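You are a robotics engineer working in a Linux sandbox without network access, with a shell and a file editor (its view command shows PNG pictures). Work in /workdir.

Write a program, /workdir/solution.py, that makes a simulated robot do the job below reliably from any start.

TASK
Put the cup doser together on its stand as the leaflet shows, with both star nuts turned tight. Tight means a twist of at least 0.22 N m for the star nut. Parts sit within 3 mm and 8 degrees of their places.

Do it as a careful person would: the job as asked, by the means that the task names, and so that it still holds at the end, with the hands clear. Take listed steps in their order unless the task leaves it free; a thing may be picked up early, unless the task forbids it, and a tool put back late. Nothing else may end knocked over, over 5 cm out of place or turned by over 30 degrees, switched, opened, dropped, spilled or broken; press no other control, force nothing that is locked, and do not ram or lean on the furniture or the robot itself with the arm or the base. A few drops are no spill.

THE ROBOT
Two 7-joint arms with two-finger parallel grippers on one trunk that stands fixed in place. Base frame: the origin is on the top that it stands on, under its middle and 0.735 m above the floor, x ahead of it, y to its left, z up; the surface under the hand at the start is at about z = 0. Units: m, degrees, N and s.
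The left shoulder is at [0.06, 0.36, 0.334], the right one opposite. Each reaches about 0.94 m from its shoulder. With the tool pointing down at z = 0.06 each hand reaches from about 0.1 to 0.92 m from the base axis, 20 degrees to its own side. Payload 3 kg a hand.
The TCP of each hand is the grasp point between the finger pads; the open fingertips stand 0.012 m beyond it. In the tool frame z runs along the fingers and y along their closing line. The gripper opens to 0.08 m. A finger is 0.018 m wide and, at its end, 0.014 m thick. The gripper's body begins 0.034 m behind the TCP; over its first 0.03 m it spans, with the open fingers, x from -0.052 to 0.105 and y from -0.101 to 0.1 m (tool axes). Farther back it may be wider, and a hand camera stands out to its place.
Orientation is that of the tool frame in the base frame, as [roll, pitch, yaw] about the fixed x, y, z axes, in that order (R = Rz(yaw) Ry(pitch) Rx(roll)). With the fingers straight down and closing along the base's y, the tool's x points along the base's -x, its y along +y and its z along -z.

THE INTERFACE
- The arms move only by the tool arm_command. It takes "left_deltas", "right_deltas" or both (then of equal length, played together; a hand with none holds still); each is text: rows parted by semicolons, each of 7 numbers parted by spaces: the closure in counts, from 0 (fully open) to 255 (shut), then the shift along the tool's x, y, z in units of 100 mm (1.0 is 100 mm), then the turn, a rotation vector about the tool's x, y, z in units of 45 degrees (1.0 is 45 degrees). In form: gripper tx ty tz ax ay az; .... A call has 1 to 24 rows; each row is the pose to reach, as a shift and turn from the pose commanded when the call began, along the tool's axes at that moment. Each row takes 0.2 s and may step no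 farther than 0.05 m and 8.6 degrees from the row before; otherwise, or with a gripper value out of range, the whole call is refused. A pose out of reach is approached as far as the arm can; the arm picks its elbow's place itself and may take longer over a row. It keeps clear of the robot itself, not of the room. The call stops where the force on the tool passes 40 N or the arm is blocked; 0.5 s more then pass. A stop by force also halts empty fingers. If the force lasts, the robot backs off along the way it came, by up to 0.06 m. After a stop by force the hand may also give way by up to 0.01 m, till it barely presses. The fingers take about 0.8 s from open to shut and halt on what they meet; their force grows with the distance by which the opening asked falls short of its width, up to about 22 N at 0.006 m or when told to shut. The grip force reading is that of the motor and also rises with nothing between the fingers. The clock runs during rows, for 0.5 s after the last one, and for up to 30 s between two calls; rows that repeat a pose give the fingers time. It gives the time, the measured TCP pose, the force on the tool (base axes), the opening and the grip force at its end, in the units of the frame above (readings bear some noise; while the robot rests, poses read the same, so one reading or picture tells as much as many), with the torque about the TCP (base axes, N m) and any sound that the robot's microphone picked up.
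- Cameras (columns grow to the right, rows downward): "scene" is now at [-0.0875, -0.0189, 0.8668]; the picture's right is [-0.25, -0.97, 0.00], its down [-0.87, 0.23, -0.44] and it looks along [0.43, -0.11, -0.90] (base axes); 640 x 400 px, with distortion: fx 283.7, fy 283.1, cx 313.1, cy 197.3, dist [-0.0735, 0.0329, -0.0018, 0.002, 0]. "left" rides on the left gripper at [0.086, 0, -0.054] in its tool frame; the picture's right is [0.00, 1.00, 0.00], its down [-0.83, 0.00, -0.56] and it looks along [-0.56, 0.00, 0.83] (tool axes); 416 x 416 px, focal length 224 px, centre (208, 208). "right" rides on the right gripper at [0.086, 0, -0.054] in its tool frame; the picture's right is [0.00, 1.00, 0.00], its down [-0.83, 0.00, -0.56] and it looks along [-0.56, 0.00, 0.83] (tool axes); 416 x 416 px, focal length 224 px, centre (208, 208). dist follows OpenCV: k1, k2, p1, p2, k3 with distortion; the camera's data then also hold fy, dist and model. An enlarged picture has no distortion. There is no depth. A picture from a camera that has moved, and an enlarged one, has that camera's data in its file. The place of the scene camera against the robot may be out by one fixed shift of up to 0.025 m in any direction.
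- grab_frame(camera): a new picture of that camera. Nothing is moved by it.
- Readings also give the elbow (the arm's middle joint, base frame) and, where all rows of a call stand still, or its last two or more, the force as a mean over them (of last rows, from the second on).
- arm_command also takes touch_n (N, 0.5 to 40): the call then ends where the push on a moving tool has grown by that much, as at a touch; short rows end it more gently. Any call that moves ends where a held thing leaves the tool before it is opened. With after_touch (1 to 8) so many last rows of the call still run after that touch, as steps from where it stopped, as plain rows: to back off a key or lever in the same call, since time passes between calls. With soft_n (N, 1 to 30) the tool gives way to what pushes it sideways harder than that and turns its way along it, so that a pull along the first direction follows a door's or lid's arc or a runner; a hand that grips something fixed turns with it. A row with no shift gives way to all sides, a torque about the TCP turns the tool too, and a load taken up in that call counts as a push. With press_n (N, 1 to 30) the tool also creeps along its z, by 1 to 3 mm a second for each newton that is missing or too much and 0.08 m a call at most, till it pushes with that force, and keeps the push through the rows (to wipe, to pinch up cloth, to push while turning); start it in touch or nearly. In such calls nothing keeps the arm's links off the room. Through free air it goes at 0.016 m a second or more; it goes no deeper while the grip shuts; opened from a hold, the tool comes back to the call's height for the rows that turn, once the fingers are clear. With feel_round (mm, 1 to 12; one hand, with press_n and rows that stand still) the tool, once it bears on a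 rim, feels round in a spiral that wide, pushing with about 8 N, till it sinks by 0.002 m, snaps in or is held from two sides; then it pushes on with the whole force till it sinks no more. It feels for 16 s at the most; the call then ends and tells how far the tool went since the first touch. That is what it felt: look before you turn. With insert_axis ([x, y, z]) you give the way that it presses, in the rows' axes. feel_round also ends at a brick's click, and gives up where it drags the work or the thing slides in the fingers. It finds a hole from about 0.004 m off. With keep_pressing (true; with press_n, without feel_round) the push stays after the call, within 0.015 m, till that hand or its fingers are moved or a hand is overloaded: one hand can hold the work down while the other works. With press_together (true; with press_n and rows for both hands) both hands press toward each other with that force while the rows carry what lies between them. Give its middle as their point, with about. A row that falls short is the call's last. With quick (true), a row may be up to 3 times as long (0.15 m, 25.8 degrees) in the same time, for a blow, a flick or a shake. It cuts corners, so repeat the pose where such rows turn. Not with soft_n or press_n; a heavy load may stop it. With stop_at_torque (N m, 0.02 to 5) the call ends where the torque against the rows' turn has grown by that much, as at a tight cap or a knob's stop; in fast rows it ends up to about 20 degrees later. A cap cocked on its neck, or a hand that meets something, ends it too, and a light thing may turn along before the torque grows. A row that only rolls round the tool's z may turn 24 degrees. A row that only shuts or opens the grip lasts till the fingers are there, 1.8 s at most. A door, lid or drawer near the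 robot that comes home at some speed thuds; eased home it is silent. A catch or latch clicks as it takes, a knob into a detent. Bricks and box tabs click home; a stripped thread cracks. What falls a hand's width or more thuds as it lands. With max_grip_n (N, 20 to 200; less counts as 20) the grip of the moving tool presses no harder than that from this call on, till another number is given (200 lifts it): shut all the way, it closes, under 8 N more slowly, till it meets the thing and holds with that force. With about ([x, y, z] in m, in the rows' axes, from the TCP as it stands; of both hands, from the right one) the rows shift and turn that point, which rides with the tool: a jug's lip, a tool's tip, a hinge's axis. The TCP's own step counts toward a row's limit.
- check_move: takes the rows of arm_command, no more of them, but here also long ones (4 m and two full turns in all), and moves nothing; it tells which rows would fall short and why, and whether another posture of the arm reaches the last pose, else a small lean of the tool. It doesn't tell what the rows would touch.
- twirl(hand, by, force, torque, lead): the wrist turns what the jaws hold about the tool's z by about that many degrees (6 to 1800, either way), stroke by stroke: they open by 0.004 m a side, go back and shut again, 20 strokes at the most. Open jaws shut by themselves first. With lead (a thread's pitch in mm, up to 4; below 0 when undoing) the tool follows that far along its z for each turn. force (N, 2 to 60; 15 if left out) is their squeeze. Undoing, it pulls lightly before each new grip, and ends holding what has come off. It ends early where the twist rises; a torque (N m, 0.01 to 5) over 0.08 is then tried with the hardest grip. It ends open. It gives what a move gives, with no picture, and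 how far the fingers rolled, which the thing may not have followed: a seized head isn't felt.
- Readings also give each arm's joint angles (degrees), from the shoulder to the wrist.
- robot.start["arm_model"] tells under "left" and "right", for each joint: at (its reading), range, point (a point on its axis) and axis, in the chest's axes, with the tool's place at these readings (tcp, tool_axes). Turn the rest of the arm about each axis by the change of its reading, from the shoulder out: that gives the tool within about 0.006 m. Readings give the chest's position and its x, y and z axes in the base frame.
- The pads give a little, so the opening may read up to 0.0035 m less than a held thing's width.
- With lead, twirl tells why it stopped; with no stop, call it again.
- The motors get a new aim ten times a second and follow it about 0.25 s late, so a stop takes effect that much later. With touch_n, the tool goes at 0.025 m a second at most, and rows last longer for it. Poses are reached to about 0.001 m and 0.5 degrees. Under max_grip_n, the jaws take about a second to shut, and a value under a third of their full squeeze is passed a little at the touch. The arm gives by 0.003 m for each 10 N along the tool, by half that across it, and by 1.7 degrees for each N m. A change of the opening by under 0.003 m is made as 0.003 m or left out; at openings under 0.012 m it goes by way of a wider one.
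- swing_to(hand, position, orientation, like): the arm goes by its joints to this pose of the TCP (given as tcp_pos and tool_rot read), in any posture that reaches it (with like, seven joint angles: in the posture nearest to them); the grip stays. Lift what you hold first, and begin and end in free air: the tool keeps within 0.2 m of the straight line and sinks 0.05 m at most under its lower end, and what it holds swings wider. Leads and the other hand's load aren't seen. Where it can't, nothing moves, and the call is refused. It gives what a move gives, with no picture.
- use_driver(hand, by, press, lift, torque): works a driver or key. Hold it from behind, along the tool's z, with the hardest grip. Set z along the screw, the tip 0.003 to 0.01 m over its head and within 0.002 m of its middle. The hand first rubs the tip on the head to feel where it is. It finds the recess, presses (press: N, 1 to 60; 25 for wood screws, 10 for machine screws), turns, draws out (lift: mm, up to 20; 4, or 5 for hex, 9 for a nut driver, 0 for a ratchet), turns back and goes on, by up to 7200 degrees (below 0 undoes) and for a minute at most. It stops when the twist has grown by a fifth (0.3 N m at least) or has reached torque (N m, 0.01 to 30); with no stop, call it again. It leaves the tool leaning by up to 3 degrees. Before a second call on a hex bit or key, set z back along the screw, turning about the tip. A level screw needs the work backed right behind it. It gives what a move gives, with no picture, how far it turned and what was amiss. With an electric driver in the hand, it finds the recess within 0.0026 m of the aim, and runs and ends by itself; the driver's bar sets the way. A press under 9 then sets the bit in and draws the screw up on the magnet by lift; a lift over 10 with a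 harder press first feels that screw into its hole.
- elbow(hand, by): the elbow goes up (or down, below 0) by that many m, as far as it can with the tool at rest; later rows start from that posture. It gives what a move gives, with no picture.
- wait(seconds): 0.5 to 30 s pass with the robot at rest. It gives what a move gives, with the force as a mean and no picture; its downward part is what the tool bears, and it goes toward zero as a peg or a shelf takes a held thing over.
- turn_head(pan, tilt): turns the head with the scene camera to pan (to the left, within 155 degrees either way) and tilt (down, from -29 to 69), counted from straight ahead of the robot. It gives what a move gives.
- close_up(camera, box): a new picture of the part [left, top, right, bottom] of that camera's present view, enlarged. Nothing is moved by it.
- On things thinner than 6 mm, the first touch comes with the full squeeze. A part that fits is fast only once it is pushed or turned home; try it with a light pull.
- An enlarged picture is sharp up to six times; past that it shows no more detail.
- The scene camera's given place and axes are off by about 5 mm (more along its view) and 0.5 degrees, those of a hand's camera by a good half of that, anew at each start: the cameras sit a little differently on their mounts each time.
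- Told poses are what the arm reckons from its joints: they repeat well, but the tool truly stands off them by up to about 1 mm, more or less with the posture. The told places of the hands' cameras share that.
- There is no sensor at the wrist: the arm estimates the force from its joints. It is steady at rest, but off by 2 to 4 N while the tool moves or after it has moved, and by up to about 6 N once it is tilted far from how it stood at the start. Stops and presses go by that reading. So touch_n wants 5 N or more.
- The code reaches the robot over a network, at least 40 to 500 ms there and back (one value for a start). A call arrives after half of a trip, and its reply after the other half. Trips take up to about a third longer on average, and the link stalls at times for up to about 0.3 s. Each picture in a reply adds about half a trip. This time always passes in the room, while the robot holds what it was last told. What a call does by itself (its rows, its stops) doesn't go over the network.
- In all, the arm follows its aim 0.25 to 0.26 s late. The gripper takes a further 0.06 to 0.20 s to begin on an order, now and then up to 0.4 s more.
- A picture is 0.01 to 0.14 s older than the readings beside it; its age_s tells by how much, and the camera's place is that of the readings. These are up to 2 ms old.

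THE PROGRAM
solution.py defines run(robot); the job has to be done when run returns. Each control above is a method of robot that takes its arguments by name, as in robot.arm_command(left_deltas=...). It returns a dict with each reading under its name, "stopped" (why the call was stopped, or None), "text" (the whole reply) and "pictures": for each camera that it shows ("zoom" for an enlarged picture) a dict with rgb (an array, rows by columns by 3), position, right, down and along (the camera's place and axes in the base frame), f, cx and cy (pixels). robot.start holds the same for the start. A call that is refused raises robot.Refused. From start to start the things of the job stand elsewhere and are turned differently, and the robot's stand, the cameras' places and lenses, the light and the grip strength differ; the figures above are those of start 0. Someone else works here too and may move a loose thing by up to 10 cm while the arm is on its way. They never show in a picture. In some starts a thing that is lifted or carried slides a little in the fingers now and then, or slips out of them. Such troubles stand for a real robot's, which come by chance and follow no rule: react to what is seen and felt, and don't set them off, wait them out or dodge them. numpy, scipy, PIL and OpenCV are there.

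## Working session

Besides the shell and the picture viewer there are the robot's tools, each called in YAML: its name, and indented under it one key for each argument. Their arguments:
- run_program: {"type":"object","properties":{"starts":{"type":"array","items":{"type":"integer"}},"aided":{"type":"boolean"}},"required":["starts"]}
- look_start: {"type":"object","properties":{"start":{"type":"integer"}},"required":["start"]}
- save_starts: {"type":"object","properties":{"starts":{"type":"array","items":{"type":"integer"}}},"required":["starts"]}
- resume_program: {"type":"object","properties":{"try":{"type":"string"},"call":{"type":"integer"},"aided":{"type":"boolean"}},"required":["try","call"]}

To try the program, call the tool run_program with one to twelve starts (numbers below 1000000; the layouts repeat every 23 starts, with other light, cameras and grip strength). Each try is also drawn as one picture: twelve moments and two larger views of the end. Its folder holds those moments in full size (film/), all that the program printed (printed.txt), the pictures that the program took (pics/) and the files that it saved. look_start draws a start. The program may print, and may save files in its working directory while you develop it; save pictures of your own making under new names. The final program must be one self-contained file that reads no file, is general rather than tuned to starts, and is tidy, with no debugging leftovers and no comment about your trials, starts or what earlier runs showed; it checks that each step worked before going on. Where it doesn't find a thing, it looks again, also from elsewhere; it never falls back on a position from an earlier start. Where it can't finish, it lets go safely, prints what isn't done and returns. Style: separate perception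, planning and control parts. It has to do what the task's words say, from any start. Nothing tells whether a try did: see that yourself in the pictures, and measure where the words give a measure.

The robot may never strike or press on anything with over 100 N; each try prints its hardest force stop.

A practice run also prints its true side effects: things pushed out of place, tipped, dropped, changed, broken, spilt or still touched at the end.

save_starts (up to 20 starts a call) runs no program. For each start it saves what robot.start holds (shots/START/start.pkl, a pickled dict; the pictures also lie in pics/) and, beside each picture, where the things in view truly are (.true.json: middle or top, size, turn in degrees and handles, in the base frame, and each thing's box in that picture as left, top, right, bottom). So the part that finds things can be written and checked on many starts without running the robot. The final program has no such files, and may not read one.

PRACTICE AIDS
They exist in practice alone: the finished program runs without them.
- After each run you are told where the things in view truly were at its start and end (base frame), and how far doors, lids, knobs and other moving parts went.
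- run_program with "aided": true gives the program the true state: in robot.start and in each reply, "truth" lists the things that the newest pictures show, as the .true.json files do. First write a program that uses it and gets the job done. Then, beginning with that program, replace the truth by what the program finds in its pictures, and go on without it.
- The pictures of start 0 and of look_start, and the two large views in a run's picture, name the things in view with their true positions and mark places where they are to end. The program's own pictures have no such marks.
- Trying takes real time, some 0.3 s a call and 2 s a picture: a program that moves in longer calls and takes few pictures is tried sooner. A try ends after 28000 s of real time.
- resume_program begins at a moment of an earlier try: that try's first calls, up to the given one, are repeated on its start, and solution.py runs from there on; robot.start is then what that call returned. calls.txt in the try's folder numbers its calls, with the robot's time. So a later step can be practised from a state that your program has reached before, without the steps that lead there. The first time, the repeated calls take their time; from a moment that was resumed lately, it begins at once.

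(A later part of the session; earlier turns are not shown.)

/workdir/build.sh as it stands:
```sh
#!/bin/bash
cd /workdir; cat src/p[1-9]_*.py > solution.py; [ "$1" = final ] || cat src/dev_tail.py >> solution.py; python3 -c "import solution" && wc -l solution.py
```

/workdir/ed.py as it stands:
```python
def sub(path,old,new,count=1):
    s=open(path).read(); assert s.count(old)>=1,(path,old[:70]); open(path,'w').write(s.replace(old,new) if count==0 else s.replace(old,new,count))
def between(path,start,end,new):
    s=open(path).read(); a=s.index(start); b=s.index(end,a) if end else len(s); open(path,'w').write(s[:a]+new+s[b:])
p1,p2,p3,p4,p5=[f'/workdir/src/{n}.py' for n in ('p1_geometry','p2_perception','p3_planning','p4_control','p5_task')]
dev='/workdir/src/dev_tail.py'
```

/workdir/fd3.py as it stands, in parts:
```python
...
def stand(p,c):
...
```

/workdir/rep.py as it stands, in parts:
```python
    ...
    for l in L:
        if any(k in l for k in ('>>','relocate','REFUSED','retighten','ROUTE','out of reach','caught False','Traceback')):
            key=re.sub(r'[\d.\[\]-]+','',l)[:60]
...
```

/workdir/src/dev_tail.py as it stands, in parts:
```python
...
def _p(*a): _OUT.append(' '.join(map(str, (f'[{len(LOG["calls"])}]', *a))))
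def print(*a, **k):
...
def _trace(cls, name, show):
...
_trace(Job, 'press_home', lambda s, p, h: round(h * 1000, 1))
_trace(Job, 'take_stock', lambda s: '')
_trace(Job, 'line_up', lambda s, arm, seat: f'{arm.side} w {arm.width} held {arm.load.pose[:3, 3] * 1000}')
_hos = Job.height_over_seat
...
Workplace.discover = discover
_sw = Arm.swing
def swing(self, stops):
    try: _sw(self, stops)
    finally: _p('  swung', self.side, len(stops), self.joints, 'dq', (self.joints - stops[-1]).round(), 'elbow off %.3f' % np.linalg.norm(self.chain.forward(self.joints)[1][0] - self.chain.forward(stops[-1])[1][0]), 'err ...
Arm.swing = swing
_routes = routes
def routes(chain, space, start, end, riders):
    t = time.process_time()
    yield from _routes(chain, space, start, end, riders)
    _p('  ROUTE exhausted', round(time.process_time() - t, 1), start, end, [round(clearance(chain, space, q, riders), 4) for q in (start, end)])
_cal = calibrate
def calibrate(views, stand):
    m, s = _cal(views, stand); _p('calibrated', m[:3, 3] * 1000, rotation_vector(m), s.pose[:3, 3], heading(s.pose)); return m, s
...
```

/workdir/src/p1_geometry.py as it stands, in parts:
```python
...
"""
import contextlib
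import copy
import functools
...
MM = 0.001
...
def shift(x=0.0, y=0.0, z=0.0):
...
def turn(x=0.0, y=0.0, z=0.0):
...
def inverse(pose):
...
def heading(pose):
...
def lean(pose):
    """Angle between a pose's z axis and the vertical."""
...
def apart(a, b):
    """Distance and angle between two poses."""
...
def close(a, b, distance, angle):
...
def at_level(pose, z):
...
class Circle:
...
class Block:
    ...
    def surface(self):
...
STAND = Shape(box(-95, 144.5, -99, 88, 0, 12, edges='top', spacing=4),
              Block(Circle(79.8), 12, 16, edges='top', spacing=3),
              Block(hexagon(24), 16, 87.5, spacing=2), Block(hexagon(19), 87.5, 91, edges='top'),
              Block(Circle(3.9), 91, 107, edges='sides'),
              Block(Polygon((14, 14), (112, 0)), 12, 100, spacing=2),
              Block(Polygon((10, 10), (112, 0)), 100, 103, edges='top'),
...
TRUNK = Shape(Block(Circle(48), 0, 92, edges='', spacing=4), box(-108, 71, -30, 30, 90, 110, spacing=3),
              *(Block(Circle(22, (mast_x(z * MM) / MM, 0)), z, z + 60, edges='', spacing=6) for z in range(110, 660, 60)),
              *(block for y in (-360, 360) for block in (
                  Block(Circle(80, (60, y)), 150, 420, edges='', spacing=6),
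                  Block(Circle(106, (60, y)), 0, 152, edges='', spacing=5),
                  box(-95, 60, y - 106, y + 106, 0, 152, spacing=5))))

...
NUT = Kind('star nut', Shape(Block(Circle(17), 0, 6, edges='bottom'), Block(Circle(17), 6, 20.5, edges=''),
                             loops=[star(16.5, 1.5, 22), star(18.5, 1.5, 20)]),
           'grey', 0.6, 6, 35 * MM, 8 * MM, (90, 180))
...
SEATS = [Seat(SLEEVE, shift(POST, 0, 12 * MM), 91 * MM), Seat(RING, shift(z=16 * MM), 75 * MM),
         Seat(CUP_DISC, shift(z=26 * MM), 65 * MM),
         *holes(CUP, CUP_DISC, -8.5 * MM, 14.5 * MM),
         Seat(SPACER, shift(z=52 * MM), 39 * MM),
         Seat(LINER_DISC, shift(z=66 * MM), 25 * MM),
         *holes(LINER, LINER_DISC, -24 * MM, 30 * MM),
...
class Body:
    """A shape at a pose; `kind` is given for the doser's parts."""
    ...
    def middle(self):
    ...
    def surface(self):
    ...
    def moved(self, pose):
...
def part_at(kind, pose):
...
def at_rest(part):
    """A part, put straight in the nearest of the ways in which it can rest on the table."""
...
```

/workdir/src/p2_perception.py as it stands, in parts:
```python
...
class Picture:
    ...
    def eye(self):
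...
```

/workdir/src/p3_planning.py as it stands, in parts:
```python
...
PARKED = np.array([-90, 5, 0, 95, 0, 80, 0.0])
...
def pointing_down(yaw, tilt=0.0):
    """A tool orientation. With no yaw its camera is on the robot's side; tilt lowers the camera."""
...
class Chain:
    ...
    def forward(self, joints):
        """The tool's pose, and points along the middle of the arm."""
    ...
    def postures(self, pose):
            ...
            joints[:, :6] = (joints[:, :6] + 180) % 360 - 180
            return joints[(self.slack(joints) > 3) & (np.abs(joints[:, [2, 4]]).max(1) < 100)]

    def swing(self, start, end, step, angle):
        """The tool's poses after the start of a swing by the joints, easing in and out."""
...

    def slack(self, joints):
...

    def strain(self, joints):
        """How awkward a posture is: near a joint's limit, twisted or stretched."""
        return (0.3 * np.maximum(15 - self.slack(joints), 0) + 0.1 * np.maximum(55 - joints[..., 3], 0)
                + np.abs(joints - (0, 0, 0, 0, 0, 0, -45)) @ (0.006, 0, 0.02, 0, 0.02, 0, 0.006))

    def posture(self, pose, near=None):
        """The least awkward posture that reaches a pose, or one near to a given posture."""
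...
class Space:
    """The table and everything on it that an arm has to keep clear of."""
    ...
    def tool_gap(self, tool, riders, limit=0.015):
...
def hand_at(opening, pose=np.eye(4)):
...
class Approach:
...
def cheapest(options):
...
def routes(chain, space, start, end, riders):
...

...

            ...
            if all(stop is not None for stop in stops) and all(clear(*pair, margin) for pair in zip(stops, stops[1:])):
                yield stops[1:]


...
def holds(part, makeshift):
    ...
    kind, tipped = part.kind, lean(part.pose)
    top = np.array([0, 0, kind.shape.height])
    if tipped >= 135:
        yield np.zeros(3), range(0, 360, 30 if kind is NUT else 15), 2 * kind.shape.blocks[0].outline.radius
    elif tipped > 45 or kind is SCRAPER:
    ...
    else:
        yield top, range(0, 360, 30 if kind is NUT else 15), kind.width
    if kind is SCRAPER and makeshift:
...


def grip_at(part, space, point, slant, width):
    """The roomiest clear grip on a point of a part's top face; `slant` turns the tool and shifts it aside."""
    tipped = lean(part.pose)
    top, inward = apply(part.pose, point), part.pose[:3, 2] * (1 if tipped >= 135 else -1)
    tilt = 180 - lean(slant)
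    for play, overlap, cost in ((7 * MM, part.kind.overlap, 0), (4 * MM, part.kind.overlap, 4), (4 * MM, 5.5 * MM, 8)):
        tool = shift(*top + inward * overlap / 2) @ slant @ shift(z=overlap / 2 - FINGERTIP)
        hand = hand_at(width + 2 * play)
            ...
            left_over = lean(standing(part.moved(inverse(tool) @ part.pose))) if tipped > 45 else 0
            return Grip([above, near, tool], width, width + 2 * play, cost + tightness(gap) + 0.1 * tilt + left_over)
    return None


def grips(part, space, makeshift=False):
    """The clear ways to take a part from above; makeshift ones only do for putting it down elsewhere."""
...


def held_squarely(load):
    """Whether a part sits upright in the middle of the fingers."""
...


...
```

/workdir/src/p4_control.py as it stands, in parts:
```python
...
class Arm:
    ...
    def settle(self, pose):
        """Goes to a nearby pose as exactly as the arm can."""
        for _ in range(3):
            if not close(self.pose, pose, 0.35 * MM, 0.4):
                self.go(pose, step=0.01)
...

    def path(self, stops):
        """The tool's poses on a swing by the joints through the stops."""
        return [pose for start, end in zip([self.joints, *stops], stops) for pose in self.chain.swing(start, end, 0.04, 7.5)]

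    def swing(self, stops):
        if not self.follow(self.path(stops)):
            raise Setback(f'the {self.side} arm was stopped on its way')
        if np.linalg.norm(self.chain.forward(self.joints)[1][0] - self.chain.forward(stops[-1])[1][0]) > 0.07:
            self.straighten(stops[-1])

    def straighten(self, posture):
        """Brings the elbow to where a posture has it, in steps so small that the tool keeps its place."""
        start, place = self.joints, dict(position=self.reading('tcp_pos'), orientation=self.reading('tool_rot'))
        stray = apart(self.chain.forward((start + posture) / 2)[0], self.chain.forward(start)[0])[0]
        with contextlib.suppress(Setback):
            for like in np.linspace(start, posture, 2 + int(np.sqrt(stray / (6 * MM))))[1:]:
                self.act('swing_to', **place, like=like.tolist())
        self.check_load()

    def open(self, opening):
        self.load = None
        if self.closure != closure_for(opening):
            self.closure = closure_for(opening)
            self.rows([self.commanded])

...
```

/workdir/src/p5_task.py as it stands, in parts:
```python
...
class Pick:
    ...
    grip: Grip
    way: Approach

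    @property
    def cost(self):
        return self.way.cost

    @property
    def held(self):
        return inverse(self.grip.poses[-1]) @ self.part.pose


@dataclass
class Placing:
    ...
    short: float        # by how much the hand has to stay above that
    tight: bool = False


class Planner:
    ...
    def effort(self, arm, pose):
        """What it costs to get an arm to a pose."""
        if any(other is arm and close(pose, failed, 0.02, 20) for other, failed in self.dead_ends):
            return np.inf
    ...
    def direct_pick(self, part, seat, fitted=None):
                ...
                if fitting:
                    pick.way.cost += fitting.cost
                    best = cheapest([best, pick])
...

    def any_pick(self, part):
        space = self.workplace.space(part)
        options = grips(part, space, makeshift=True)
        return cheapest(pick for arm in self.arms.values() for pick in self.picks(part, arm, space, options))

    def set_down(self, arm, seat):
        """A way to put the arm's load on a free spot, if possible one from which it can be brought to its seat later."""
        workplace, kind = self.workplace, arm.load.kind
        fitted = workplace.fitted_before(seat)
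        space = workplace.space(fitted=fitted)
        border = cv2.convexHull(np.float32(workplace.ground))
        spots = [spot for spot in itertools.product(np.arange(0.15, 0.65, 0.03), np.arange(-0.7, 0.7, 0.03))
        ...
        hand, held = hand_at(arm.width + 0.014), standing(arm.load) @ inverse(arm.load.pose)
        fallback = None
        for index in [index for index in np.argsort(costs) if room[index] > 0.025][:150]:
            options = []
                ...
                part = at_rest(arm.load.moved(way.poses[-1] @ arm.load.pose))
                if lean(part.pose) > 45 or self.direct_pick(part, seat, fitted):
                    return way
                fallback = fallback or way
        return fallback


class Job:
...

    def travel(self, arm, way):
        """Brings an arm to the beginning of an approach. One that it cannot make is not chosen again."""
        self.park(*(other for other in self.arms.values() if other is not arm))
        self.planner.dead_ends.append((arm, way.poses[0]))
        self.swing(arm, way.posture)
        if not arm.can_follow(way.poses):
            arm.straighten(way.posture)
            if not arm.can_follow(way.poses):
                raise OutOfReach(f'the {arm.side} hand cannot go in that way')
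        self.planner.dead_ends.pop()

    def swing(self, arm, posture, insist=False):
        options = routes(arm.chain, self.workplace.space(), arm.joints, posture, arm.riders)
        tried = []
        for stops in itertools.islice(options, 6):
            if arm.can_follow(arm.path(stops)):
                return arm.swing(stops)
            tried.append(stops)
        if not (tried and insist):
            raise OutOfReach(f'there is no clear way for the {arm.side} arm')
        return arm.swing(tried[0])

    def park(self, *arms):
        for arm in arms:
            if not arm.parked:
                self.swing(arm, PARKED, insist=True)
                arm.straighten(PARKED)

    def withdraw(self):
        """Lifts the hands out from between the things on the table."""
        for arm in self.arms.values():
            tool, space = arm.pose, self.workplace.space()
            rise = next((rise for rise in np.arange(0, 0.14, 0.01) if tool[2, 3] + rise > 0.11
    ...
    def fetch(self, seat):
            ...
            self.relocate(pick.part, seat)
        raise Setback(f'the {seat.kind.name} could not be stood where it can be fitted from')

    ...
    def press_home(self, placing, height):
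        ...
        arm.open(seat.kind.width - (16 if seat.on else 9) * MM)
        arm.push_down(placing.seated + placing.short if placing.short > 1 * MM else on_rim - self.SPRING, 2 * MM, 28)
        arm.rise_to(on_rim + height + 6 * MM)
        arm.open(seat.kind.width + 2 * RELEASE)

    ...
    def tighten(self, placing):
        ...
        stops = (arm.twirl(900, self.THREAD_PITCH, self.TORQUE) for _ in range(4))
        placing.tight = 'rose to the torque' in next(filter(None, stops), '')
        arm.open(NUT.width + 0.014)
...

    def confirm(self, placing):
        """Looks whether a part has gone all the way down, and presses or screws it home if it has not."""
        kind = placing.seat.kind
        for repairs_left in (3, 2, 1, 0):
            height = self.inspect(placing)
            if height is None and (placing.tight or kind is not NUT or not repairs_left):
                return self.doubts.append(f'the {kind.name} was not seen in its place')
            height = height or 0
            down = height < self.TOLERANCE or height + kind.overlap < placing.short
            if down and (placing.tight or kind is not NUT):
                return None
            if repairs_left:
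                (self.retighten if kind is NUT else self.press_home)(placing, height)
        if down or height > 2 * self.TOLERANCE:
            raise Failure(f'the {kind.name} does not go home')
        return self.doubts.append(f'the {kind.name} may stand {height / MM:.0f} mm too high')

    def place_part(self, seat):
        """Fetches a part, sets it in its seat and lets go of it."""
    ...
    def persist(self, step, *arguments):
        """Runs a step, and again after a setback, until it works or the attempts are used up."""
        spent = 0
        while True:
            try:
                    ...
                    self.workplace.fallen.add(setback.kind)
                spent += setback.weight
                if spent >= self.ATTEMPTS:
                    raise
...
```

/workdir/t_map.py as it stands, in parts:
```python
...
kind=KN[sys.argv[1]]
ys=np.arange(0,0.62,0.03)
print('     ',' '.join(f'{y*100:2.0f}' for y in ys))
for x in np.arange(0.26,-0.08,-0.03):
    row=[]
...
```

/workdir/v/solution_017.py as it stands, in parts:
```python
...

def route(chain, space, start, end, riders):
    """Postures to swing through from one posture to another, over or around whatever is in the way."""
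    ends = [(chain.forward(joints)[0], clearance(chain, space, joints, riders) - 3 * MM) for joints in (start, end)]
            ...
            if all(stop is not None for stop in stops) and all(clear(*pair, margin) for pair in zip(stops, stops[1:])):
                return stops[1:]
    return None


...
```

```bash
cd /workdir && python3 - <<'E'
from ed import *
# planning
between(p3,'def grips(part, space, makeshift=False):','def held_squarely','''def grips(part, space, slant=None):
    """The clear ways to take a part from above. With a slant they are makeshifts, for putting it down elsewhere."""
    facing = turn(z=heading(part.pose @ turn(y=-lean(part.pose))))
    tilt, aside = slant or (0, 0)
    found = []
    for number, (point, yaws, width) in enumerate(holds(part, makeshift=slant is not None)):
        for yaw in yaws:
            grip = grip_at(part, space, point, facing @ pointing_down(yaw, tilt) @ shift(aside * MM), width)
            if grip:
                grip.cost += 2 * number + slant_cost((tilt, aside))
                found.append(grip)
    return found


def slant_cost(slant):
    return 0.1 * abs(slant[0]) + abs(slant[1])


# Tilts of the tool, each with a shift along its x axis in millimetres; the best first.
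SLANTS = sorted(itertools.product((0, -10, 10, -20, 20, -30, 28, -42), (0, -5, 5)), key=slant_cost)


''')
sub(p3,'cost + tightness(gap) + 0.1 * tilt + left_over)','cost + tightness(gap) + left_over)')
sub(p3,'def grip_at(part, space, point, slant, width):\n    """The roomiest clear grip on a point of a part\'s top face; `slant` turns the tool and shifts it aside."""','def grip_at(part, space, point, attitude, width):\n    """The roomiest clear grip on a point of a part\'s top face; `attitude` turns the tool and shifts it aside."""')
sub(p3,'tilt = 180 - lean(slant)','tilt = 180 - lean(attitude)')
sub(p3,'@ slant @ shift(z=overlap','@ attitude @ shift(z=overlap')
sub(p3,'''        return (0.3 * np.maximum(15 - self.slack(joints), 0) + 0.1 * np.maximum(55 - joints[..., 3], 0)
''','''        return (0.3 * np.maximum(15 - self.slack(joints), 0) + 0.1 * np.maximum(55 - joints[..., 3], 0)
                + 0.5 * np.maximum(np.abs(joints[..., 4]) - 45, 0)
''')
sub(p3,'(self.slack(joints) > 3)','(self.slack(joints) > 2)')
# control
between(p4,'    def swing(self, stops):','    def straighten','''    def swing(self, stops):
        """Swings through postures. Rows leave the elbow to the robot, so it is brought along wherever it lags."""
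        postures = [self.joints]
        for stop in stops:
            postures.extend(np.linspace(postures[-1], stop, 2 + int(abs(stop[4] - postures[-1][4]) / 25))[1:])
        for start, end in zip(postures, postures[1:]):
            if not self.follow(self.chain.swing(start, end)):
                raise Setback(f'the {self.side} arm was stopped on its way')
            if np.linalg.norm(self.chain.forward(self.joints)[1][0] - self.chain.forward(end)[1][0]) > 0.07:
                self.straighten(end)

    def retreat(self):
        """Rises above everything on the table and leaves it to the robot to find a way to the parked posture."""
        self.move(at_level(self.commanded, max(self.height, 0.38)), touch_n=20)
        pose = self.chain.forward(PARKED)[0]
        self.act('swing_to', position=pose[:3, 3].tolist(), like=PARKED.tolist(),
                 orientation=Rotation.from_matrix(pose[:3, :3]).as_euler('xyz', True).tolist())
        self.check_load()

''')
sub(p4,'for pose in self.chain.swing(start, end, 0.04, 7.5)]','for pose in self.chain.swing(start, end)]')
sub(p3,'def swing(self, start, end, step, angle):','def swing(self, start, end, step=0.04, angle=7.5):')
# task
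sub(p5,'''    way: Approach

    @property
    def cost(self):
        return self.way.cost
''','''    way: Approach
    onward: float = 0.0     # the cost of fitting the part with this grip

    @property
    def cost(self):
        return self.way.cost + self.onward

    @property
    def awkward(self):
        return self.way.cost > 18
''')
sub(p5,'pick.way.cost += fitting.cost','pick.onward = fitting.cost')
between(p5,'    def any_pick(self, part):','    def set_down','''    def any_pick(self, part):
        """A pick that will at least do for standing the part elsewhere."""
        space, best = self.workplace.space(part), None
        for slant in SLANTS:
            if best and best.cost < slant_cost(slant) + 7:
                break
            options = grips(part, space, slant)
            best = cheapest([best, *(pick for arm in self.arms.values() for pick in self.picks(part, arm, space, options))])
        return best

''')
sub(p5,'''                if lean(part.pose) > 45 or self.direct_pick(part, seat, fitted):
                    return way
                fallback = fallback or way
        return fallback
''','''                pick = self.direct_pick(part, seat, fitted)
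                if lean(part.pose) > 45 or (pick and not pick.awkward):
                    return way
                fallbacks.append((pick.cost if pick else np.inf, way))
            if len(fallbacks) > 40:
                break
        return min(fallbacks, key=lambda pair: pair[0])[1] if fallbacks else None
''')
sub(p5,'        fallback = None\n','        fallbacks = []\n')
between(p5,'    def travel(self, arm, way):','    def withdraw','''    def travel(self, arm, way):
        """Brings an arm to the beginning of an approach. One that it cannot make is not chosen again."""
        self.park(*(other for other in self.arms.values() if other is not arm))
        self.planner.dead_ends.append((arm, way.poses[0]))
        while not self.swing(arm, way.posture):
            if arm.parked:
                raise OutOfReach(f'there is no clear way for the {arm.side} arm')
            self.park(arm)
        if not arm.can_follow(way.poses):
            arm.straighten(way.posture)
            if not arm.can_follow(way.poses):
                raise OutOfReach(f'the {arm.side} hand cannot go in that way')
        self.planner.dead_ends.pop()

    def swing(self, arm, posture):
        """Swings an arm to a posture. Tells whether there was a clear way."""
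        for stops in itertools.islice(routes(arm.chain, self.workplace.space(), arm.joints, posture, arm.riders), 6):
            if arm.can_follow(arm.path(stops)):
                arm.swing(stops)
                return True
        return False

    def park(self, *arms):
        for arm in arms:
            if not arm.parked:
                if not self.swing(arm, PARKED):
                    arm.retreat()
                if not arm.parked:
                    raise Setback(f'the {arm.side} arm did not get out of the way')
                arm.straighten(PARKED)

''')
between(p5,'''        for _ in range(3):
            parts = [part for part in workplace.loose if part.kind is seat.kind]''','''        raise Setback(f'the {seat.kind.name} could not be stood''','''        for moved in range(4):
            parts = [part for part in workplace.loose if part.kind is seat.kind]
            if not parts:
                raise Failure(f'no {seat.kind.name} was found')
            pick, makeshift = cheapest(planner.direct_pick(part, seat) for part in parts), None
            if pick is None or (pick.awkward and not moved):
                makeshift = cheapest(planner.any_pick(part) for part in parts)
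            if pick and not (makeshift and makeshift.cost + 12 < pick.way.cost):
                return self.take(pick.part, lambda part: planner.direct_pick(part, seat))
            if makeshift is None:
                raise Setback(f'the {seat.kind.name} cannot be gripped where it lies')
            self.relocate(makeshift.part, seat)
''')
sub(p5,'''        spent = 0
        while True:''','''        spent, last = 0, None
        while True:''')
sub(p5,'''                spent += setback.weight
''','''                if str(setback) == last and not isinstance(setback, OutOfReach):
                    self.planner.dead_ends.clear()
                spent, last = spent + setback.weight, str(setback)
''')
sub(p5,'''    tight: bool = False
''','''    firm: bool = False  # whether the part was felt to be home: pressed down to its level, or screwed tight
''')
sub(p5,'placing.tight','placing.firm',0)
sub(p5,'''on_rim - self.SPRING, 2 * MM, 28)
''','''on_rim - self.SPRING, 2 * MM, 28)
        placing.firm = arm.height < on_rim + 2 * MM
''')
between(p5,'    def confirm(self, placing):','    def place_part','''    def confirm(self, placing):
        """Looks whether a part has gone all the way down, and presses or screws it home if it has not."""
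        kind = placing.seat.kind
        for repairs in range(4):
            height, fast = self.inspect(placing), placing.firm or kind is not NUT
            if height is None and fast:
                self.doubts.append(f'the {kind.name} was not seen in its place')
                return
            height = height or 0
            allowed = max(self.TOLERANCE * (2 if placing.firm and repairs else 1), placing.short - kind.overlap)
            if fast and height < allowed:
                return
            if repairs < 3:
                (self.retighten if kind is NUT else self.press_home)(placing, height)
        raise Failure(f'the {kind.name} does not go home')

''')
sub(dev,"_trace(Job, 'take_stock', lambda s: '')","_trace(Job, 'take_stock', lambda s: '')\n_trace(Arm, 'retreat', lambda s: 'RETREAT')")
sub('rep.py',"'ROUTE',","'ROUTE','RETREAT',")
E
./build.sh
cat > t_all.py <<'E'
"""offline: walk through the whole plan of a layout from the first logged state / stock"""
exec(open('t_off.py').read())
def initial(run):
    L=pickle.load(open(f'/workdir/runs/{run}/log.pkl','rb')); loose=[]; k0=L['stocks'][0]
    for k in L['stocks']:
        if k is not k0 and len(k['pics'])>1: break
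        loose+=k['found']
    b=k0['before']; stand=[p for n,p in b if n=='stand'][0]
    return dict(stand=stand,leaflets=[p for n,p in b if n=='leaflet'],loose=loose,fitted={},ground=list(Body(STAND,stand).surface[:,:2])+[p[:2,3] for n,p in loose])
class Dry(Job):
    def take(self,part,plan):
        pick=plan(part); arm=self.arms[pick.way.side]; w=self.workplace; self.go(arm,pick.way); w.loose.remove(part); arm.load=part.moved(pick.held); self.last=pick; self.link.readings[arm.side+'_width']=pick.grip.width; return arm
    def go(self,arm,way):
        for o in self.arms.values():
            if o is not arm and not o.parked: self.to(o,PARKED)
        self.to(arm,way.posture)
    def to(self,arm,q):
        if next(routes(arm.chain,self.workplace.space(),arm.joints,q,arm.riders),None) is None: print('   NO ROUTE',arm.side,arm.joints.round(),q.round())
        set_joints(self,arm.side,q)
    def relocate(self,part,seat):
        t=time.time(); arm=self.take(part,self.planner.any_pick); way=self.planner.set_down(arm,seat); self.go(arm,way); p=at_rest(arm.load.moved(way.poses[-1]@arm.load.pose)); self.workplace.loose.append(p); arm.load=None
        print('   reloc',part.kind.name,part.middle[:2],arm.side,round(self.last.cost),'tilt',round(180-lean(self.last.grip.poses[-1])),'q35',self.last.way.posture[[2,4]].round(),'->',p.middle[:2],f'{time.time()-t:.0f}s')
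    def take_stock(self): pass
if __name__=='__main__':
  for run in sys.argv[1:]:
    S=initial(run); job=job_from(S); job.__class__=Dry; w=job.workplace; t=time.time(); print(run,len(w.loose),w.stand.pose[:2,3]); job.clear_ahead(); out=[]
    for seat in SEATS:
        try:
            arm=job.fetch(seat); way=job.planner.fitting(arm,seat,arm.load.pose,w.space()); job.go(arm,way); arm.load=None
            out.append(f'{arm.side[0]}{job.last.way.cost:.0f}/{way.cost:.0f}'+('!' if max(abs(job.last.way.posture[4]),abs(way.posture[4]))>55 else ''))
        except Setback as e: out.append('XXX'); print('   ',e,[p.middle[:2] for p in w.loose if p.kind is seat.kind])
        w.fitted[seat]=inverse(w.stand.pose)@w.place(seat)
    print('  ',' '.join(out),f'{time.time()-t:.0f}s',flush=True)
E
(python3 t_all.py 020_start{0,1,2,3,4} > v/all_a.txt 2>&1 &  python3 t_all.py 020_start{5,6,7,9,10,11} > v/all_b.txt 2>&1; wait); cat v/all_a.txt v/all_b.txt
```

```text
2208 solution.py
Traceback (most recent call last):
  File "/workdir/t_all.py", line 26, in <module>
    S=initial(run); job=job_from(S); job.__class__=Dry; w=job.workplace; t=time.time(); print(run,len(w.loose),w.stand.pose[:2,3]); job.clear_ahead(); out=[]
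  File "/workdir/t_all.py", line 4, in initial
    L=pickle.load(open(f'/workdir/runs/{run}/log.pkl','rb')); loose=[]; k0=L['stocks'][0]
                                                                           ~~~~~~~~~~~^^^
IndexError: list index out of range
020_start5 17 [0.39  0.111]
   reloc scraper [0.535 0.197] left 16 tilt 0 q35 [ 1. -1.] -> [0.526 0.263] 1s
   reloc thrust ring [0.271 0.396] right 8 tilt 20 q35 [24. -0.] -> [0.24 0.2 ] 2s
    no dosing cup was found []
    no dosing cup was found []
    no dosing cup was found []
   l3/26 r3/65 r3/42 r3/11 l4/6 l3/5 XXX XXX XXX l3/25 l3/6 l3/18 l3/20 l3/19 r4/19 r3/19 r4/19 r4/14 r3/4 r3/4 32s
020_start6 19 [0.39 0.01]
   reloc scraper [0.522 0.099] left 11 tilt 0 q35 [ 0. -0.] -> [0.537 0.186] 1s
    no thrust ring was found []
   reloc dosing cup [0.228 0.28 ] right 6 tilt 10 q35 [14. -0.] -> [0.3 0.2] 2s
   reloc dosing cup [0.206 0.382] right 12 tilt 28 q35 [31.  2.] -> [0.33 0.2 ] 1s
   reloc liner disc [ 0.237 -0.43 ] left 9 tilt 28 q35 [31. -0.] -> [ 0.18 -0.07] 1s
   l4/25 XXX l5/41 l3/12 l3/6 l3/5 l4/11 r2/4 r2/12 r9/25 l3/6 l3/18 l3/19 l3/19 r4/19 r6/19 r6/20 r3/11 r3/4 r3/4 38s
020_start7 17 [0.39 0.11]
    no dosing cup was found []
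    no dosing cup was found []
    no dosing cup was found []
   reloc cup liner [ 0.212 -0.244] left 6 tilt 10 q35 [19. -0.] -> [ 0.3  -0.13] 3s
   reloc cup liner [ 0.154 -0.252] left 7 tilt 28 q35 [48. -1.] -> [ 0.24 -0.1 ] 1s
   l4/25 r5/65 r4/42 r4/11 l4/6 l3/5 XXX XXX XXX l3/25 l3/6 l3/19 l3/20 r4/19 r4/19 l2/20 l3/19 l3/14 l3/7 r6/4 35s
020_start9 18 [ 0.39 -0.19]
   reloc dose spacer [ 0.225 -0.322] left 6 tilt 10 q35 [15.  0.] -> [ 0.21 -0.22] 4s
    no cup liner was found []
    no cup liner was found []
   r4/27 l5/65 l3/41 l3/11 l3/5 l3/6 l4/5 r4/6 r4/16 l2/25 r5/7 r3/20 r3/19 r3/19 r4/19 XXX XXX r5/14 r3/7 r13/7 34s
Traceback (most recent call last):
  File "/workdir/t_all.py", line 26, in <module>
    S=initial(run); job=job_from(S); job.__class__=Dry; w=job.workplace; t=time.time(); print(run,len(w.loose),w.stand.pose[:2,3]); job.clear_ahead(); out=[]
  File "/workdir/t_all.py", line 4, in initial
    L=pickle.load(open(f'/workdir/runs/{run}/log.pkl','rb')); loose=[]; k0=L['stocks'][0]
                                                                           ~~~~~~~~~~~^^^
IndexError: list index out of range
```

```bash
cd /workdir && (python3 t_all.py 020_start{1,2} > v/all_a.txt 2>&1 &  python3 t_all.py 020_start{3,4} > v/all_b.txt 2>&1; wait); cat v/all_a.txt v/all_b.txt; python3 - <<'E'
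import pickle,numpy as np
exec(open('/workdir/t_off.py').read())
L=pickle.load(open('/workdir/runs/020_start3/log.pkl','rb'))
for i,c in enumerate(L['calls'][463:482],464):
    print(i,c[0],c[2].get('right_tcp_pos'),c[2].get('right_joint angles'),c[2]['text'][:150] if c[0]=='check_move' else '')
E
```

```text
020_start1 16 [ 0.39 -0.09]
   reloc scraper [ 0.525 -0.023] right 14 tilt 0 q35 [ 1. -1.] -> [0.434 0.107] 1s
    no dosing cup was found []
    no dosing cup was found []
    no dosing cup was found []
    no dose spacer was found []
   reloc star nut [ 0.232 -0.407] left 7 tilt 28 q35 [29.  2.] -> [ 0.3  -0.31] 1s
   r3/26 l4/65 l7/41 l3/11 l3/5 l3/6 XXX XXX XXX XXX l3/6 l7/18 r4/19 r3/18 r3/19 r3/19 r4/20 l4/11 l16/6 l3/4 31s
020_start2 22 [ 0.39 -0.09]
   reloc scraper [ 0.546 -0.064] right 11 tilt 0 q35 [-0.  0.] -> [0.537 0.066] 1s
   reloc thrust ring [0.298 0.388] right 5 tilt 10 q35 [10.  0.] -> [0.24 0.05] 2s
   reloc cup liner [ 0.219 -0.39 ] left 8 tilt 28 q35 [34. -0.] -> [ 0.3  -0.31] 5s
   reloc cup liner [ 0.244 -0.551] right 8 tilt 20 q35 [-0. -0.] -> [ 0.36 -0.31] 1s
   r3/26 r3/66 r3/42 r3/11 r3/5 r3/4 r3/4 r3/5 r3/13 r3/25 r5/5 l4/18 r4/19 r3/19 r3/19 l3/19 l5/19 l6/11 l3/6 l3/5 54s
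020_start3 17 [0.34 0.06]
   reloc star nut [0.178 0.263] right 10 tilt 20 q35 [33. -0.] -> [0.21 0.23] 3s
   NO ROUTE left [-90.   5.   0.  95.   0.  80.   0.] [ -28.   45.   97.  172.  -46.   62. -131.]
   NO ROUTE left [ -28.   45.   97.  172.  -46.   62. -131.] [-21.  23.  67. 171. -45.  -9. -32.]
   reloc thrust ring [0.022 0.22 ] left 38 tilt 28 q35 [ 97. -46.] -> [0.15 0.02] 21s
   reloc dosing cup [0.332 0.412] left 8 tilt 10 q35 [1. 2.] -> [0.33 0.23] 1s
    no dosing cup was found []
    no dosing cup was found []
   reloc dose spacer [ 0.002 -0.121] left 15 tilt 20 q35 [25.  6.] -> [0.15 0.02] 6s
   reloc cup liner [ 0.329 -0.464] right 7 tilt 10 q35 [-2. -3.] -> [ 0.33 -0.16] 1s
    no star nut was found []
   r3/25 l8/66 r4/41 r3/11 l4/7 l4/5 r4/4 XXX XXX l5/25 l3/5 l3/18 r4/19 r3/19 r4/19 r7/19 r5/19 l6/13 r4/5 XXX 69s
020_start4 18 [0.391 0.009]
   reloc scraper [0.507 0.086] left 14 tilt 0 q35 [-1.  1.] -> [0.453 0.154] 1s
   reloc dosing cup [0.3   0.432] right 7 tilt 20 q35 [ 18. -12.] -> [0.36 0.2 ] 1s
    no dosing cup was found []
   reloc cup liner [ 0.218 -0.283] left 5 tilt 10 q35 [16.  0.] -> [ 0.3  -0.22] 1s
   reloc cup liner [ 0.279 -0.327] left 5 tilt 10 q35 [1. 8.] -> [ 0.33 -0.22] 1s
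   reloc cup liner [ 0.219 -0.507] right 10 tilt 30 q35 [-3.  1.] -> [ 0.36 -0.22] 2s
    no star nut was found []
   l4/25 r4/65 r3/42 r3/11 l4/6 l4/5 r18/4 r2/4 XXX r8/25 r3/7 r5/19 l4/19 l3/19 l2/18 l3/19 r5/19 r6/11 r12/4 XXX 45s
464 close_up None None 
465 arm_command [0.0594, -0.9506, 0.4487] [-83.6, 5.1, -6.9, 95.0, 0.7, 80.0, -0.4] 
466 check_move None None left hand would fall short: row 20, 21 (row 20: joint 7 at its end (1 is at the shoulder); short by 0.025 m and 107.0 degrees; another posture of the 
467 check_move None None left hand would fall short: row 14, 15, 16 (row 14: joint 7 at its end (1 is at the shoulder); short by 0.036 m and 107.0 degrees; another posture of 
468 check_move None None left hand would fall short: row 16, 17, 18 (row 16: joint 2, 7 at its end (1 is at the shoulder); short by 0.023 m and 103.0 degrees; another posture 
469 check_move None None left hand would fall short: row 19, 20, 21, 22 (row 19: joint 7 at its end (1 is at the shoulder); short by 0.024 m and 105.0 degrees; another posture
470 check_move None None left hand would fall short: row 18, 19 (row 18: joint 7 at its end (1 is at the shoulder); short by 0.023 m and 106.0 degrees; another posture of the 
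471 check_move None None left hand would fall short: row 19, 20 (row 19: joint 7 at its end (1 is at the shoulder); short by 0.024 m and 108.0 degrees; another posture of the 
472 arm_command [0.0596, -0.9505, 0.4487] [-83.5, 5.1, -6.9, 95.0, 0.7, 80.0, -0.4] 
473 arm_command [0.0599, -0.9505, 0.4487] [-83.5, 5.1, -6.9, 95.0, 0.7, 79.9, -0.3] 
474 swing_to [0.0598, -0.9505, 0.4487] [-83.5, 5.1, -6.9, 95.0, 0.7, 79.9, -0.3] 
475 swing_to [0.0596, -0.9505, 0.4486] [-83.5, 5.1, -6.9, 95.0, 0.7, 79.9, -0.4] 
476 swing_to [0.0598, -0.9505, 0.4487] [-83.5, 5.1, -6.9, 95.0, 0.7, 79.9, -0.3] 
477 check_move None None right hand would fall short: row 18 (row 18: the arm would meet the robot's body; short by 0.049 m and 281.0 degrees; another posture of the arm reach
478 check_move None None right hand would fall short: row 17 (row 17: the arm would meet the robot's body; short by 0.059 m and 278.0 degrees; another posture of the arm reach
479 check_move None None right hand would fall short: row 16, 17, 19 (row 16: the arm would meet the robot's body; short by 0.045 m and 205.0 degrees; another posture of the a
480 check_move None None right hand would fall short: row 16, 17 (row 16: the arm would meet the robot's body; short by 0.059 m and 11.0 degrees; another posture of the arm re
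481 check_move None None right hand would fall short: row 18 (row 18: the arm would meet the robot's body; short by 0.049 m and 281.0 degrees; another posture of the arm reach
482 check_move None None right hand would fall short: row 19 (row 19: the arm would meet the other arm; short by 0.059 m and 272.0 degrees; another posture of the arm reaches 
```

```bash
cd /workdir && python3 - <<'E'
from ed import *
sub(p3,'''                + 0.5 * np.maximum(np.abs(joints[..., 4]) - 45, 0)
''','''                + 0.8 * np.maximum(np.abs(self.swivel(joints)) - 22, 0)
''')
sub(p3,'''    def strain(self, joints):''','''    @staticmethod
    def swivel(joints):
        """How far the plane of the arm leans from the vertical."""
        return np.degrees(np.arcsin(np.sin(np.radians(joints[..., 1:3])).prod(-1)))

    def strain(self, joints):''')
sub(p3,'def routes(chain, space, start, end, riders):\n    """Lists of postures to swing through from one posture to another, over or around whatever is in the way."""',
 'def route(chain, space, start, end, riders):\n    """The postures to swing through from one posture to another, over or around whatever is in the way."""')
sub(p3,'''                yield stops[1:]
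''','''                return stops[1:]
    return None
''')
between(p4,'    def path(self, stops):','    def straighten','''    def swing(self, stops):
        """Swings through postures, bringing the elbow along wherever rows leave it behind. Tells whether it got through."""
        postures = [self.joints]
        for stop in stops:
            swivels = self.chain.swivel(np.linspace(postures[-1], stop, 9))
            postures.extend(np.linspace(postures[-1], stop, 2 + int(np.ptp(swivels) / 15))[1:])
        for start, end in zip(postures, postures[1:]):
            way = self.chain.swing(start, end)
            if not self.can_follow(way):
                if not self.swing_to(self.chain.forward(end)[0], end):
                    return False
            elif not self.follow(way):
                raise Setback(f'the {self.side} arm was stopped on its way')
            if np.linalg.norm(self.chain.forward(self.joints)[1][0] - self.chain.forward(end)[1][0]) > 0.07:
                self.straighten(end)
        return True

    def swing_to(self, pose, like):
        """Leaves it to the robot to go by the joints to a pose, in a posture like the given one. Tells whether it did."""
        try:
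            self.act('swing_to', position=pose[:3, 3].tolist(), like=like.tolist(),
                     orientation=Rotation.from_matrix(pose[:3, :3]).as_euler('xyz', True).tolist())
        except Setback:
            return False
        self.check_load()
        return close(self.pose, pose, 0.01, 3)

    def retreat(self):
        """Goes to the parked posture where no way there is known, from above everything on the table."""
        self.move(at_level(self.commanded, max(self.height, 0.38)), touch_n=20)
        if not self.swing_to(self.chain.forward(PARKED)[0], PARKED):
            raise Setback(f'the {self.side} arm cannot get out of the way')

''')
between(p4,'        start, place = self.joints, dict(','    def open(','''        start, pose = self.joints, self.pose
        stray = apart(self.chain.forward((start + posture) / 2)[0], self.chain.forward(start)[0])[0]
        for like in np.linspace(start, posture, 2 + int(np.sqrt(stray / (6 * MM))))[1:]:
            if not self.swing_to(pose, like):
                break

''')
sub(p1,'import contextlib\n','')
between(p5,'        while not self.swing(arm, way.posture):','        if not arm.can_follow(way.poses):','''        if not self.swing(arm, way.posture):
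            self.park(arm)
            if not self.swing(arm, way.posture):
                raise OutOfReach(f'there is no clear way for the {arm.side} arm')
''')
between(p5,'    def swing(self, arm, posture):','    def withdraw','''    def swing(self, arm, posture):
        """Swings an arm to a posture. Tells whether there was a clear way."""
        stops = route(arm.chain, self.workplace.space(), arm.joints, posture, arm.riders)
        return stops is not None and arm.swing(stops)

    def park(self, *arms):
        for arm in arms:
            if not arm.parked:
                if not self.swing(arm, PARKED):
                    arm.retreat()
                arm.straighten(PARKED)

''')
between(dev,'_sw = Arm.swing','_cal = calibrate','''_sw = Arm.swing
def swing(self, stops):
    r = None
    try: r = _sw(self, stops); return r
    finally: _p('  swung', r, self.side, len(stops), self.joints, 'dq', (self.joints - stops[-1]).round(), 'elbow off %.3f' % np.linalg.norm(self.chain.forward(self.joints)[1][0] - self.chain.forward(stops[-1])[1][0]), 'err %.4f %.2f' % apart(self.pose, self.chain.forward(stops[-1])[0]))
Arm.swing = swing
_route = route
def route(chain, space, start, end, riders):
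    t = time.process_time(); r = _route(chain, space, start, end, riders)
    if r is None: _p('  ROUTE exhausted', round(time.process_time() - t, 1), start.round(), end.round(), [round(float(clearance(chain, space, q, riders)), 4) for q in (start, end)])
    return r
''')
sub('t_all.py','next(routes(arm.chain,self.workplace.space(),arm.joints,q,arm.riders),None) is None','route(arm.chain,self.workplace.space(),arm.joints,q,arm.riders) is None')
sub('rep.py',"'out of reach',","'out of reach','fall short',")
E
./build.sh; python3 t_all.py 020_start3
```

```text
2218 solution.py
020_start3 17 [0.34 0.06]
   reloc star nut [0.178 0.263] right 10 tilt 20 q35 [33. -0.] -> [0.21 0.23] 3s
    the thrust ring cannot be gripped where it lies [array([0.022, 0.22 ])]
   reloc dosing cup [0.332 0.412] left 8 tilt 10 q35 [1. 2.] -> [0.33 0.23] 1s
    no dosing cup was found []
    no dosing cup was found []
   reloc dose spacer [ 0.002 -0.121] left 17 tilt 20 q35 [25.  6.] -> [0.15 0.02] 6s
   reloc cup liner [ 0.329 -0.464] right 7 tilt 10 q35 [-2. -3.] -> [ 0.33 -0.16] 1s
    no star nut was found []
   r3/25 XXX r3/41 r3/11 l4/7 l4/5 r4/4 XXX XXX l5/25 l3/5 l3/18 r4/19 r3/19 r4/19 r7/19 r5/19 l6/13 r4/5 XXX 43s
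```

```bash
cd /workdir && cat > t_feas3.py <<'E'
exec(open('t_off.py').read())
x,y=float(sys.argv[2]),float(sys.argv[3]); kind=KN[sys.argv[1]]
part=part_at(kind,shift(x,y)); sp=Space([Body(TRUNK,np.eye(4))]); big=Space([Body(TRUNK,shift(z=-5))])
yaws=range(int(sys.argv[4]),int(sys.argv[5]),10); print('            ',' '.join(f'{a:9d}' for a in yaws))
for tilt in map(int,sys.argv[6].split(',')):
  for aside in (-6,0,6):
    row=[]
    for yaw in yaws:
        g=grip_at(part,big,np.array([0,0,kind.shape.height]),pointing_down(yaw,tilt)@shift(aside*MM),kind.width)
        if not g: row.append('   nogrip'); continue
        gap=min(sp.tool_gap(p,[hand_at(kind.width+.008)],0.03) for p in g.poses); s=''
        for side in ('left','right'):
            a=approach(side,sp,g.poses); s+=f'{min(a.cost,99):3.0f}' if a else '  -'
        row.append(f'{gap*1000:3.0f}{s}')
    print(f'tilt {tilt:3d} {aside:3d}',' '.join(row))
E
python3 t_feas3.py "thrust ring" 0.022 0.22 -120 -55 5,10,15,20,25
```

```text
                  -120      -110      -100       -90       -80       -70       -60
tilt   5  -6 -22  -  - -20  -  - -20  -  - -20  -  - -20  -  - -21  -  - -22  -  -
tilt   5   0 -24  -  - -25  -  - -26  -  - -26  -  - -25  -  - -25  -  - -24  -  -
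tilt   5   6 -29  -  - -31  -  - -31  -  - -31  -  - -31  -  - -31  -  - -29  -  -
tilt  10  -6 -34  -  - -37  -  - -36  -  - -34  -  - -32  -  - -31  -  - -30  -  -
tilt  10   0 -39  -  - -41  -  - -42  -  - -39  -  - -38  -  - -36  -  - -35  -  -
tilt  10   6 -44  -  - -43  -  - -44  -  - -44  -  - -44  -  - -42  -  - -40  -  -
tilt  15  -6 -46  -  - -44  -  - -45  -  - -46  -  - -46  -  - -44  -  - -41  -  -
tilt  15   0 -46  -  - -45  -  - -46  -  - -46  -  - -46  -  - -45  -  - -46  -  -
tilt  15   6 -45  -  - -43  -  - -45  -  - -46  -  - -46  -  - -43  -  - -42  -  -
tilt  20  -6 -46  -  - -44  -  - -46  -  - -46  -  - -45  -  - -45  -  - -41  -  -
tilt  20   0 -46  -  - -43  -  - -44  -  - -46  -  - -46  -  - -45  -  - -46  -  -
tilt  20   6    nogrip    nogrip    nogrip    nogrip    nogrip    nogrip    nogrip
tilt  25  -6 -45  -  - -46  -  - -44  -  - -44  -  - -44  -  - -45  -  - -42  -  -
tilt  25   0 -46  -  - -43  -  - -45  -  - -46  -  - -45  -  - -43  -  - -44  -  -
tilt  25   6    nogrip    nogrip    nogrip    nogrip    nogrip    nogrip    nogrip
```

```bash
cd /workdir && python3 t_feas3.py "thrust ring" 0.022 0.22 60 125 5,10,15,20,25
```

```text
                    60        70        80        90       100       110       120
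tilt   5  -6 -22  -  3 -17  -  2 -14  -  2 -14  -  2 -14  -  2 -15  -  2 -22  -  2
tilt   5   0 -22  -  3 -13  -  2 -13  -  2 -13  -  2 -13  -  2 -11  -  2 -18  -  2
tilt   5   6 -18  -  3  -9  -  3  -7  -  2  -7  -  2  -8  -  2  -8  -  2 -13  -  2
tilt  10  -6 -22  -  3 -14  -  3 -12  -  3 -12  -  2 -12  -  2 -11  -  2 -18  -  2
tilt  10   0 -18  -  6  -8  -  3  -8  -  3  -8  -  2  -8  -  2  -8  -  2 -14  -  2
tilt  10   6 -15  -  8  -5  -  6  -3  -  3  -2  -  3  -3  -  2  -2  -  2  -9  -  2
tilt  15  -6 -18  - 11  -9  -  5  -7  -  3  -7  -  3  -7  -  2  -7  -  2 -15  -  2
tilt  15   0 -15  - 14  -6  -  6  -4  -  3  -3  -  3  -4  -  2  -3  -  2 -10  -  2
tilt  15   6 -13  - 17  -1  -  7   1  -  3   3  -  3   1  -  2  -0  -  2  -5  -  2
tilt  20  -6 -15  -  -  -7  -  8  -3  -  3  -2  -  3  -3  -  2  -3  -  2 -10  -  2
tilt  20   0 -14  -  -  -2  -  -   1  -  3   2  -  3  -0  -  2  -1  -  2  -6  -  2
tilt  20   6    nogrip    nogrip    nogrip    nogrip    nogrip    nogrip    nogrip
tilt  25  -6 -14  -  -  -2  -  -  -2  -  4   3  -  -   2  -  -   1  -  2  -6  -  2
tilt  25   0  -9  -  -  -2  -  -  -5  - 11   4  -  -   4  -  -   4  -  2  -2  -  -
tilt  25   6    nogrip    nogrip    nogrip    nogrip    nogrip    nogrip    nogrip
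```

```bash
cd /workdir && python3 - <<'E'
from ed import *
sub(p1,'Circle(106, (60, y))','Circle(104, (60, y))'); sub(p1,'y - 106, y + 106','y - 104, y + 104')
sub(p3,'(0, -10, 10, -20, 20, -30, 28, -42), (0, -5, 5)','(0, -10, 10, -17, 17, -24, 24, -32, 30, -42), (0, -5.5, 5.5)')
sub(p3,'''    top = np.array([0, 0, kind.shape.height])
''','''    top, around = np.array([0, 0, kind.shape.height]), range(0, 360, 30 if kind is NUT else 10 if makeshift else 15)
''')
sub(p3,'yield np.zeros(3), range(0, 360, 30 if kind is NUT else 15),','yield np.zeros(3), around,')
sub(p3,'yield top, range(0, 360, 30 if kind is NUT else 15), kind.width','yield top, around, kind.width')
sub(p5,'close(pose, failed, 0.02, 20)','close(pose, failed, 0.012, 12)')
E
./build.sh; python3 t_all.py 020_start3 | head -4; sed -i 's/G=grips(part,sp,True); n=.*/n=0\n        for sl in SLANTS:\n            n+=sum(len(job.planner.picks(part,a,sp,grips(part,sp,sl))) for a in job.arms.values())\n            if n>20: break/; s/^near=\[\]/near=[]/; s/^print(\*\[.*//; s/np.arange(0,0.62,0.03)/np.arange(0.18,0.52,0.02)/; s/np.arange(0.26,-0.08,-0.03)/np.arange(0.2,-0.01,-0.02)/' t_map.py; (timeout 550 python3 t_map.py "thrust ring" > v/m1.txt & timeout 550 python3 t_map.py "cup liner" > v/m2.txt; wait); cat v/m1.txt v/m2.txt
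```

```text
2218 solution.py
020_start3 17 [0.34 0.06]
   reloc star nut [0.178 0.263] right 10 tilt 24 q35 [39.  0.] -> [0.21 0.23] 3s
   reloc thrust ring [0.022 0.22 ] right 15 tilt 24 q35 [  1. -66.] -> [0.15 0.02] 3s
   reloc dosing cup [0.332 0.412] left 7 tilt 10 q35 [ 0. -0.] -> [0.33 0.23] 1s
      18 20 22 24 26 28 30 32 34 36 38 40 42 44 46 48 50
 0.20  .  .  . 21 24 25 27 21 24 14  9  9 21 22 28 24 30
 0.18  .  .  . 22 25 24 13  3  X  X  X  X  X  3 22 27 24
 0.16  .  .  . 25 24  5                       X  X 22 28
 0.14  .  .  . 28  3                             X  2 23
 0.12  .  . 25  9                                   X 18
 0.10  .  . 26  1                                   X  2
 0.08  .  . 16  X                                   X  X
 0.06  . 22  9  X                                      X
 0.04  . 22 12                                         X
 0.02  . 21  8                                         X
 0.00  . 22  7                                         X
      18 20 22 24 26 28 30 32 34 36 38 40 42 44 46 48 50
 0.20  .  .  . 31 22 24 26 21 24 21 19 20 26 24 29 27 32
 0.18  .  .  . 24 25 23 24  7  1  X  X  X  X 11 22 30 27
 0.16  .  .  . 25 27 10                       X  3 22 30
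 0.14  .  .  . 22  9                             X 11 22
 0.12  .  . 29 21                                   X 21
 0.10  .  . 21  6                                   X 11
 0.08  .  . 22  1                                   X  2
 0.06  . 21 22  X                                      1
 0.04  . 25 22                                         X
 0.02  . 21 17                                         X
 0.00  . 23 11                                         X
```

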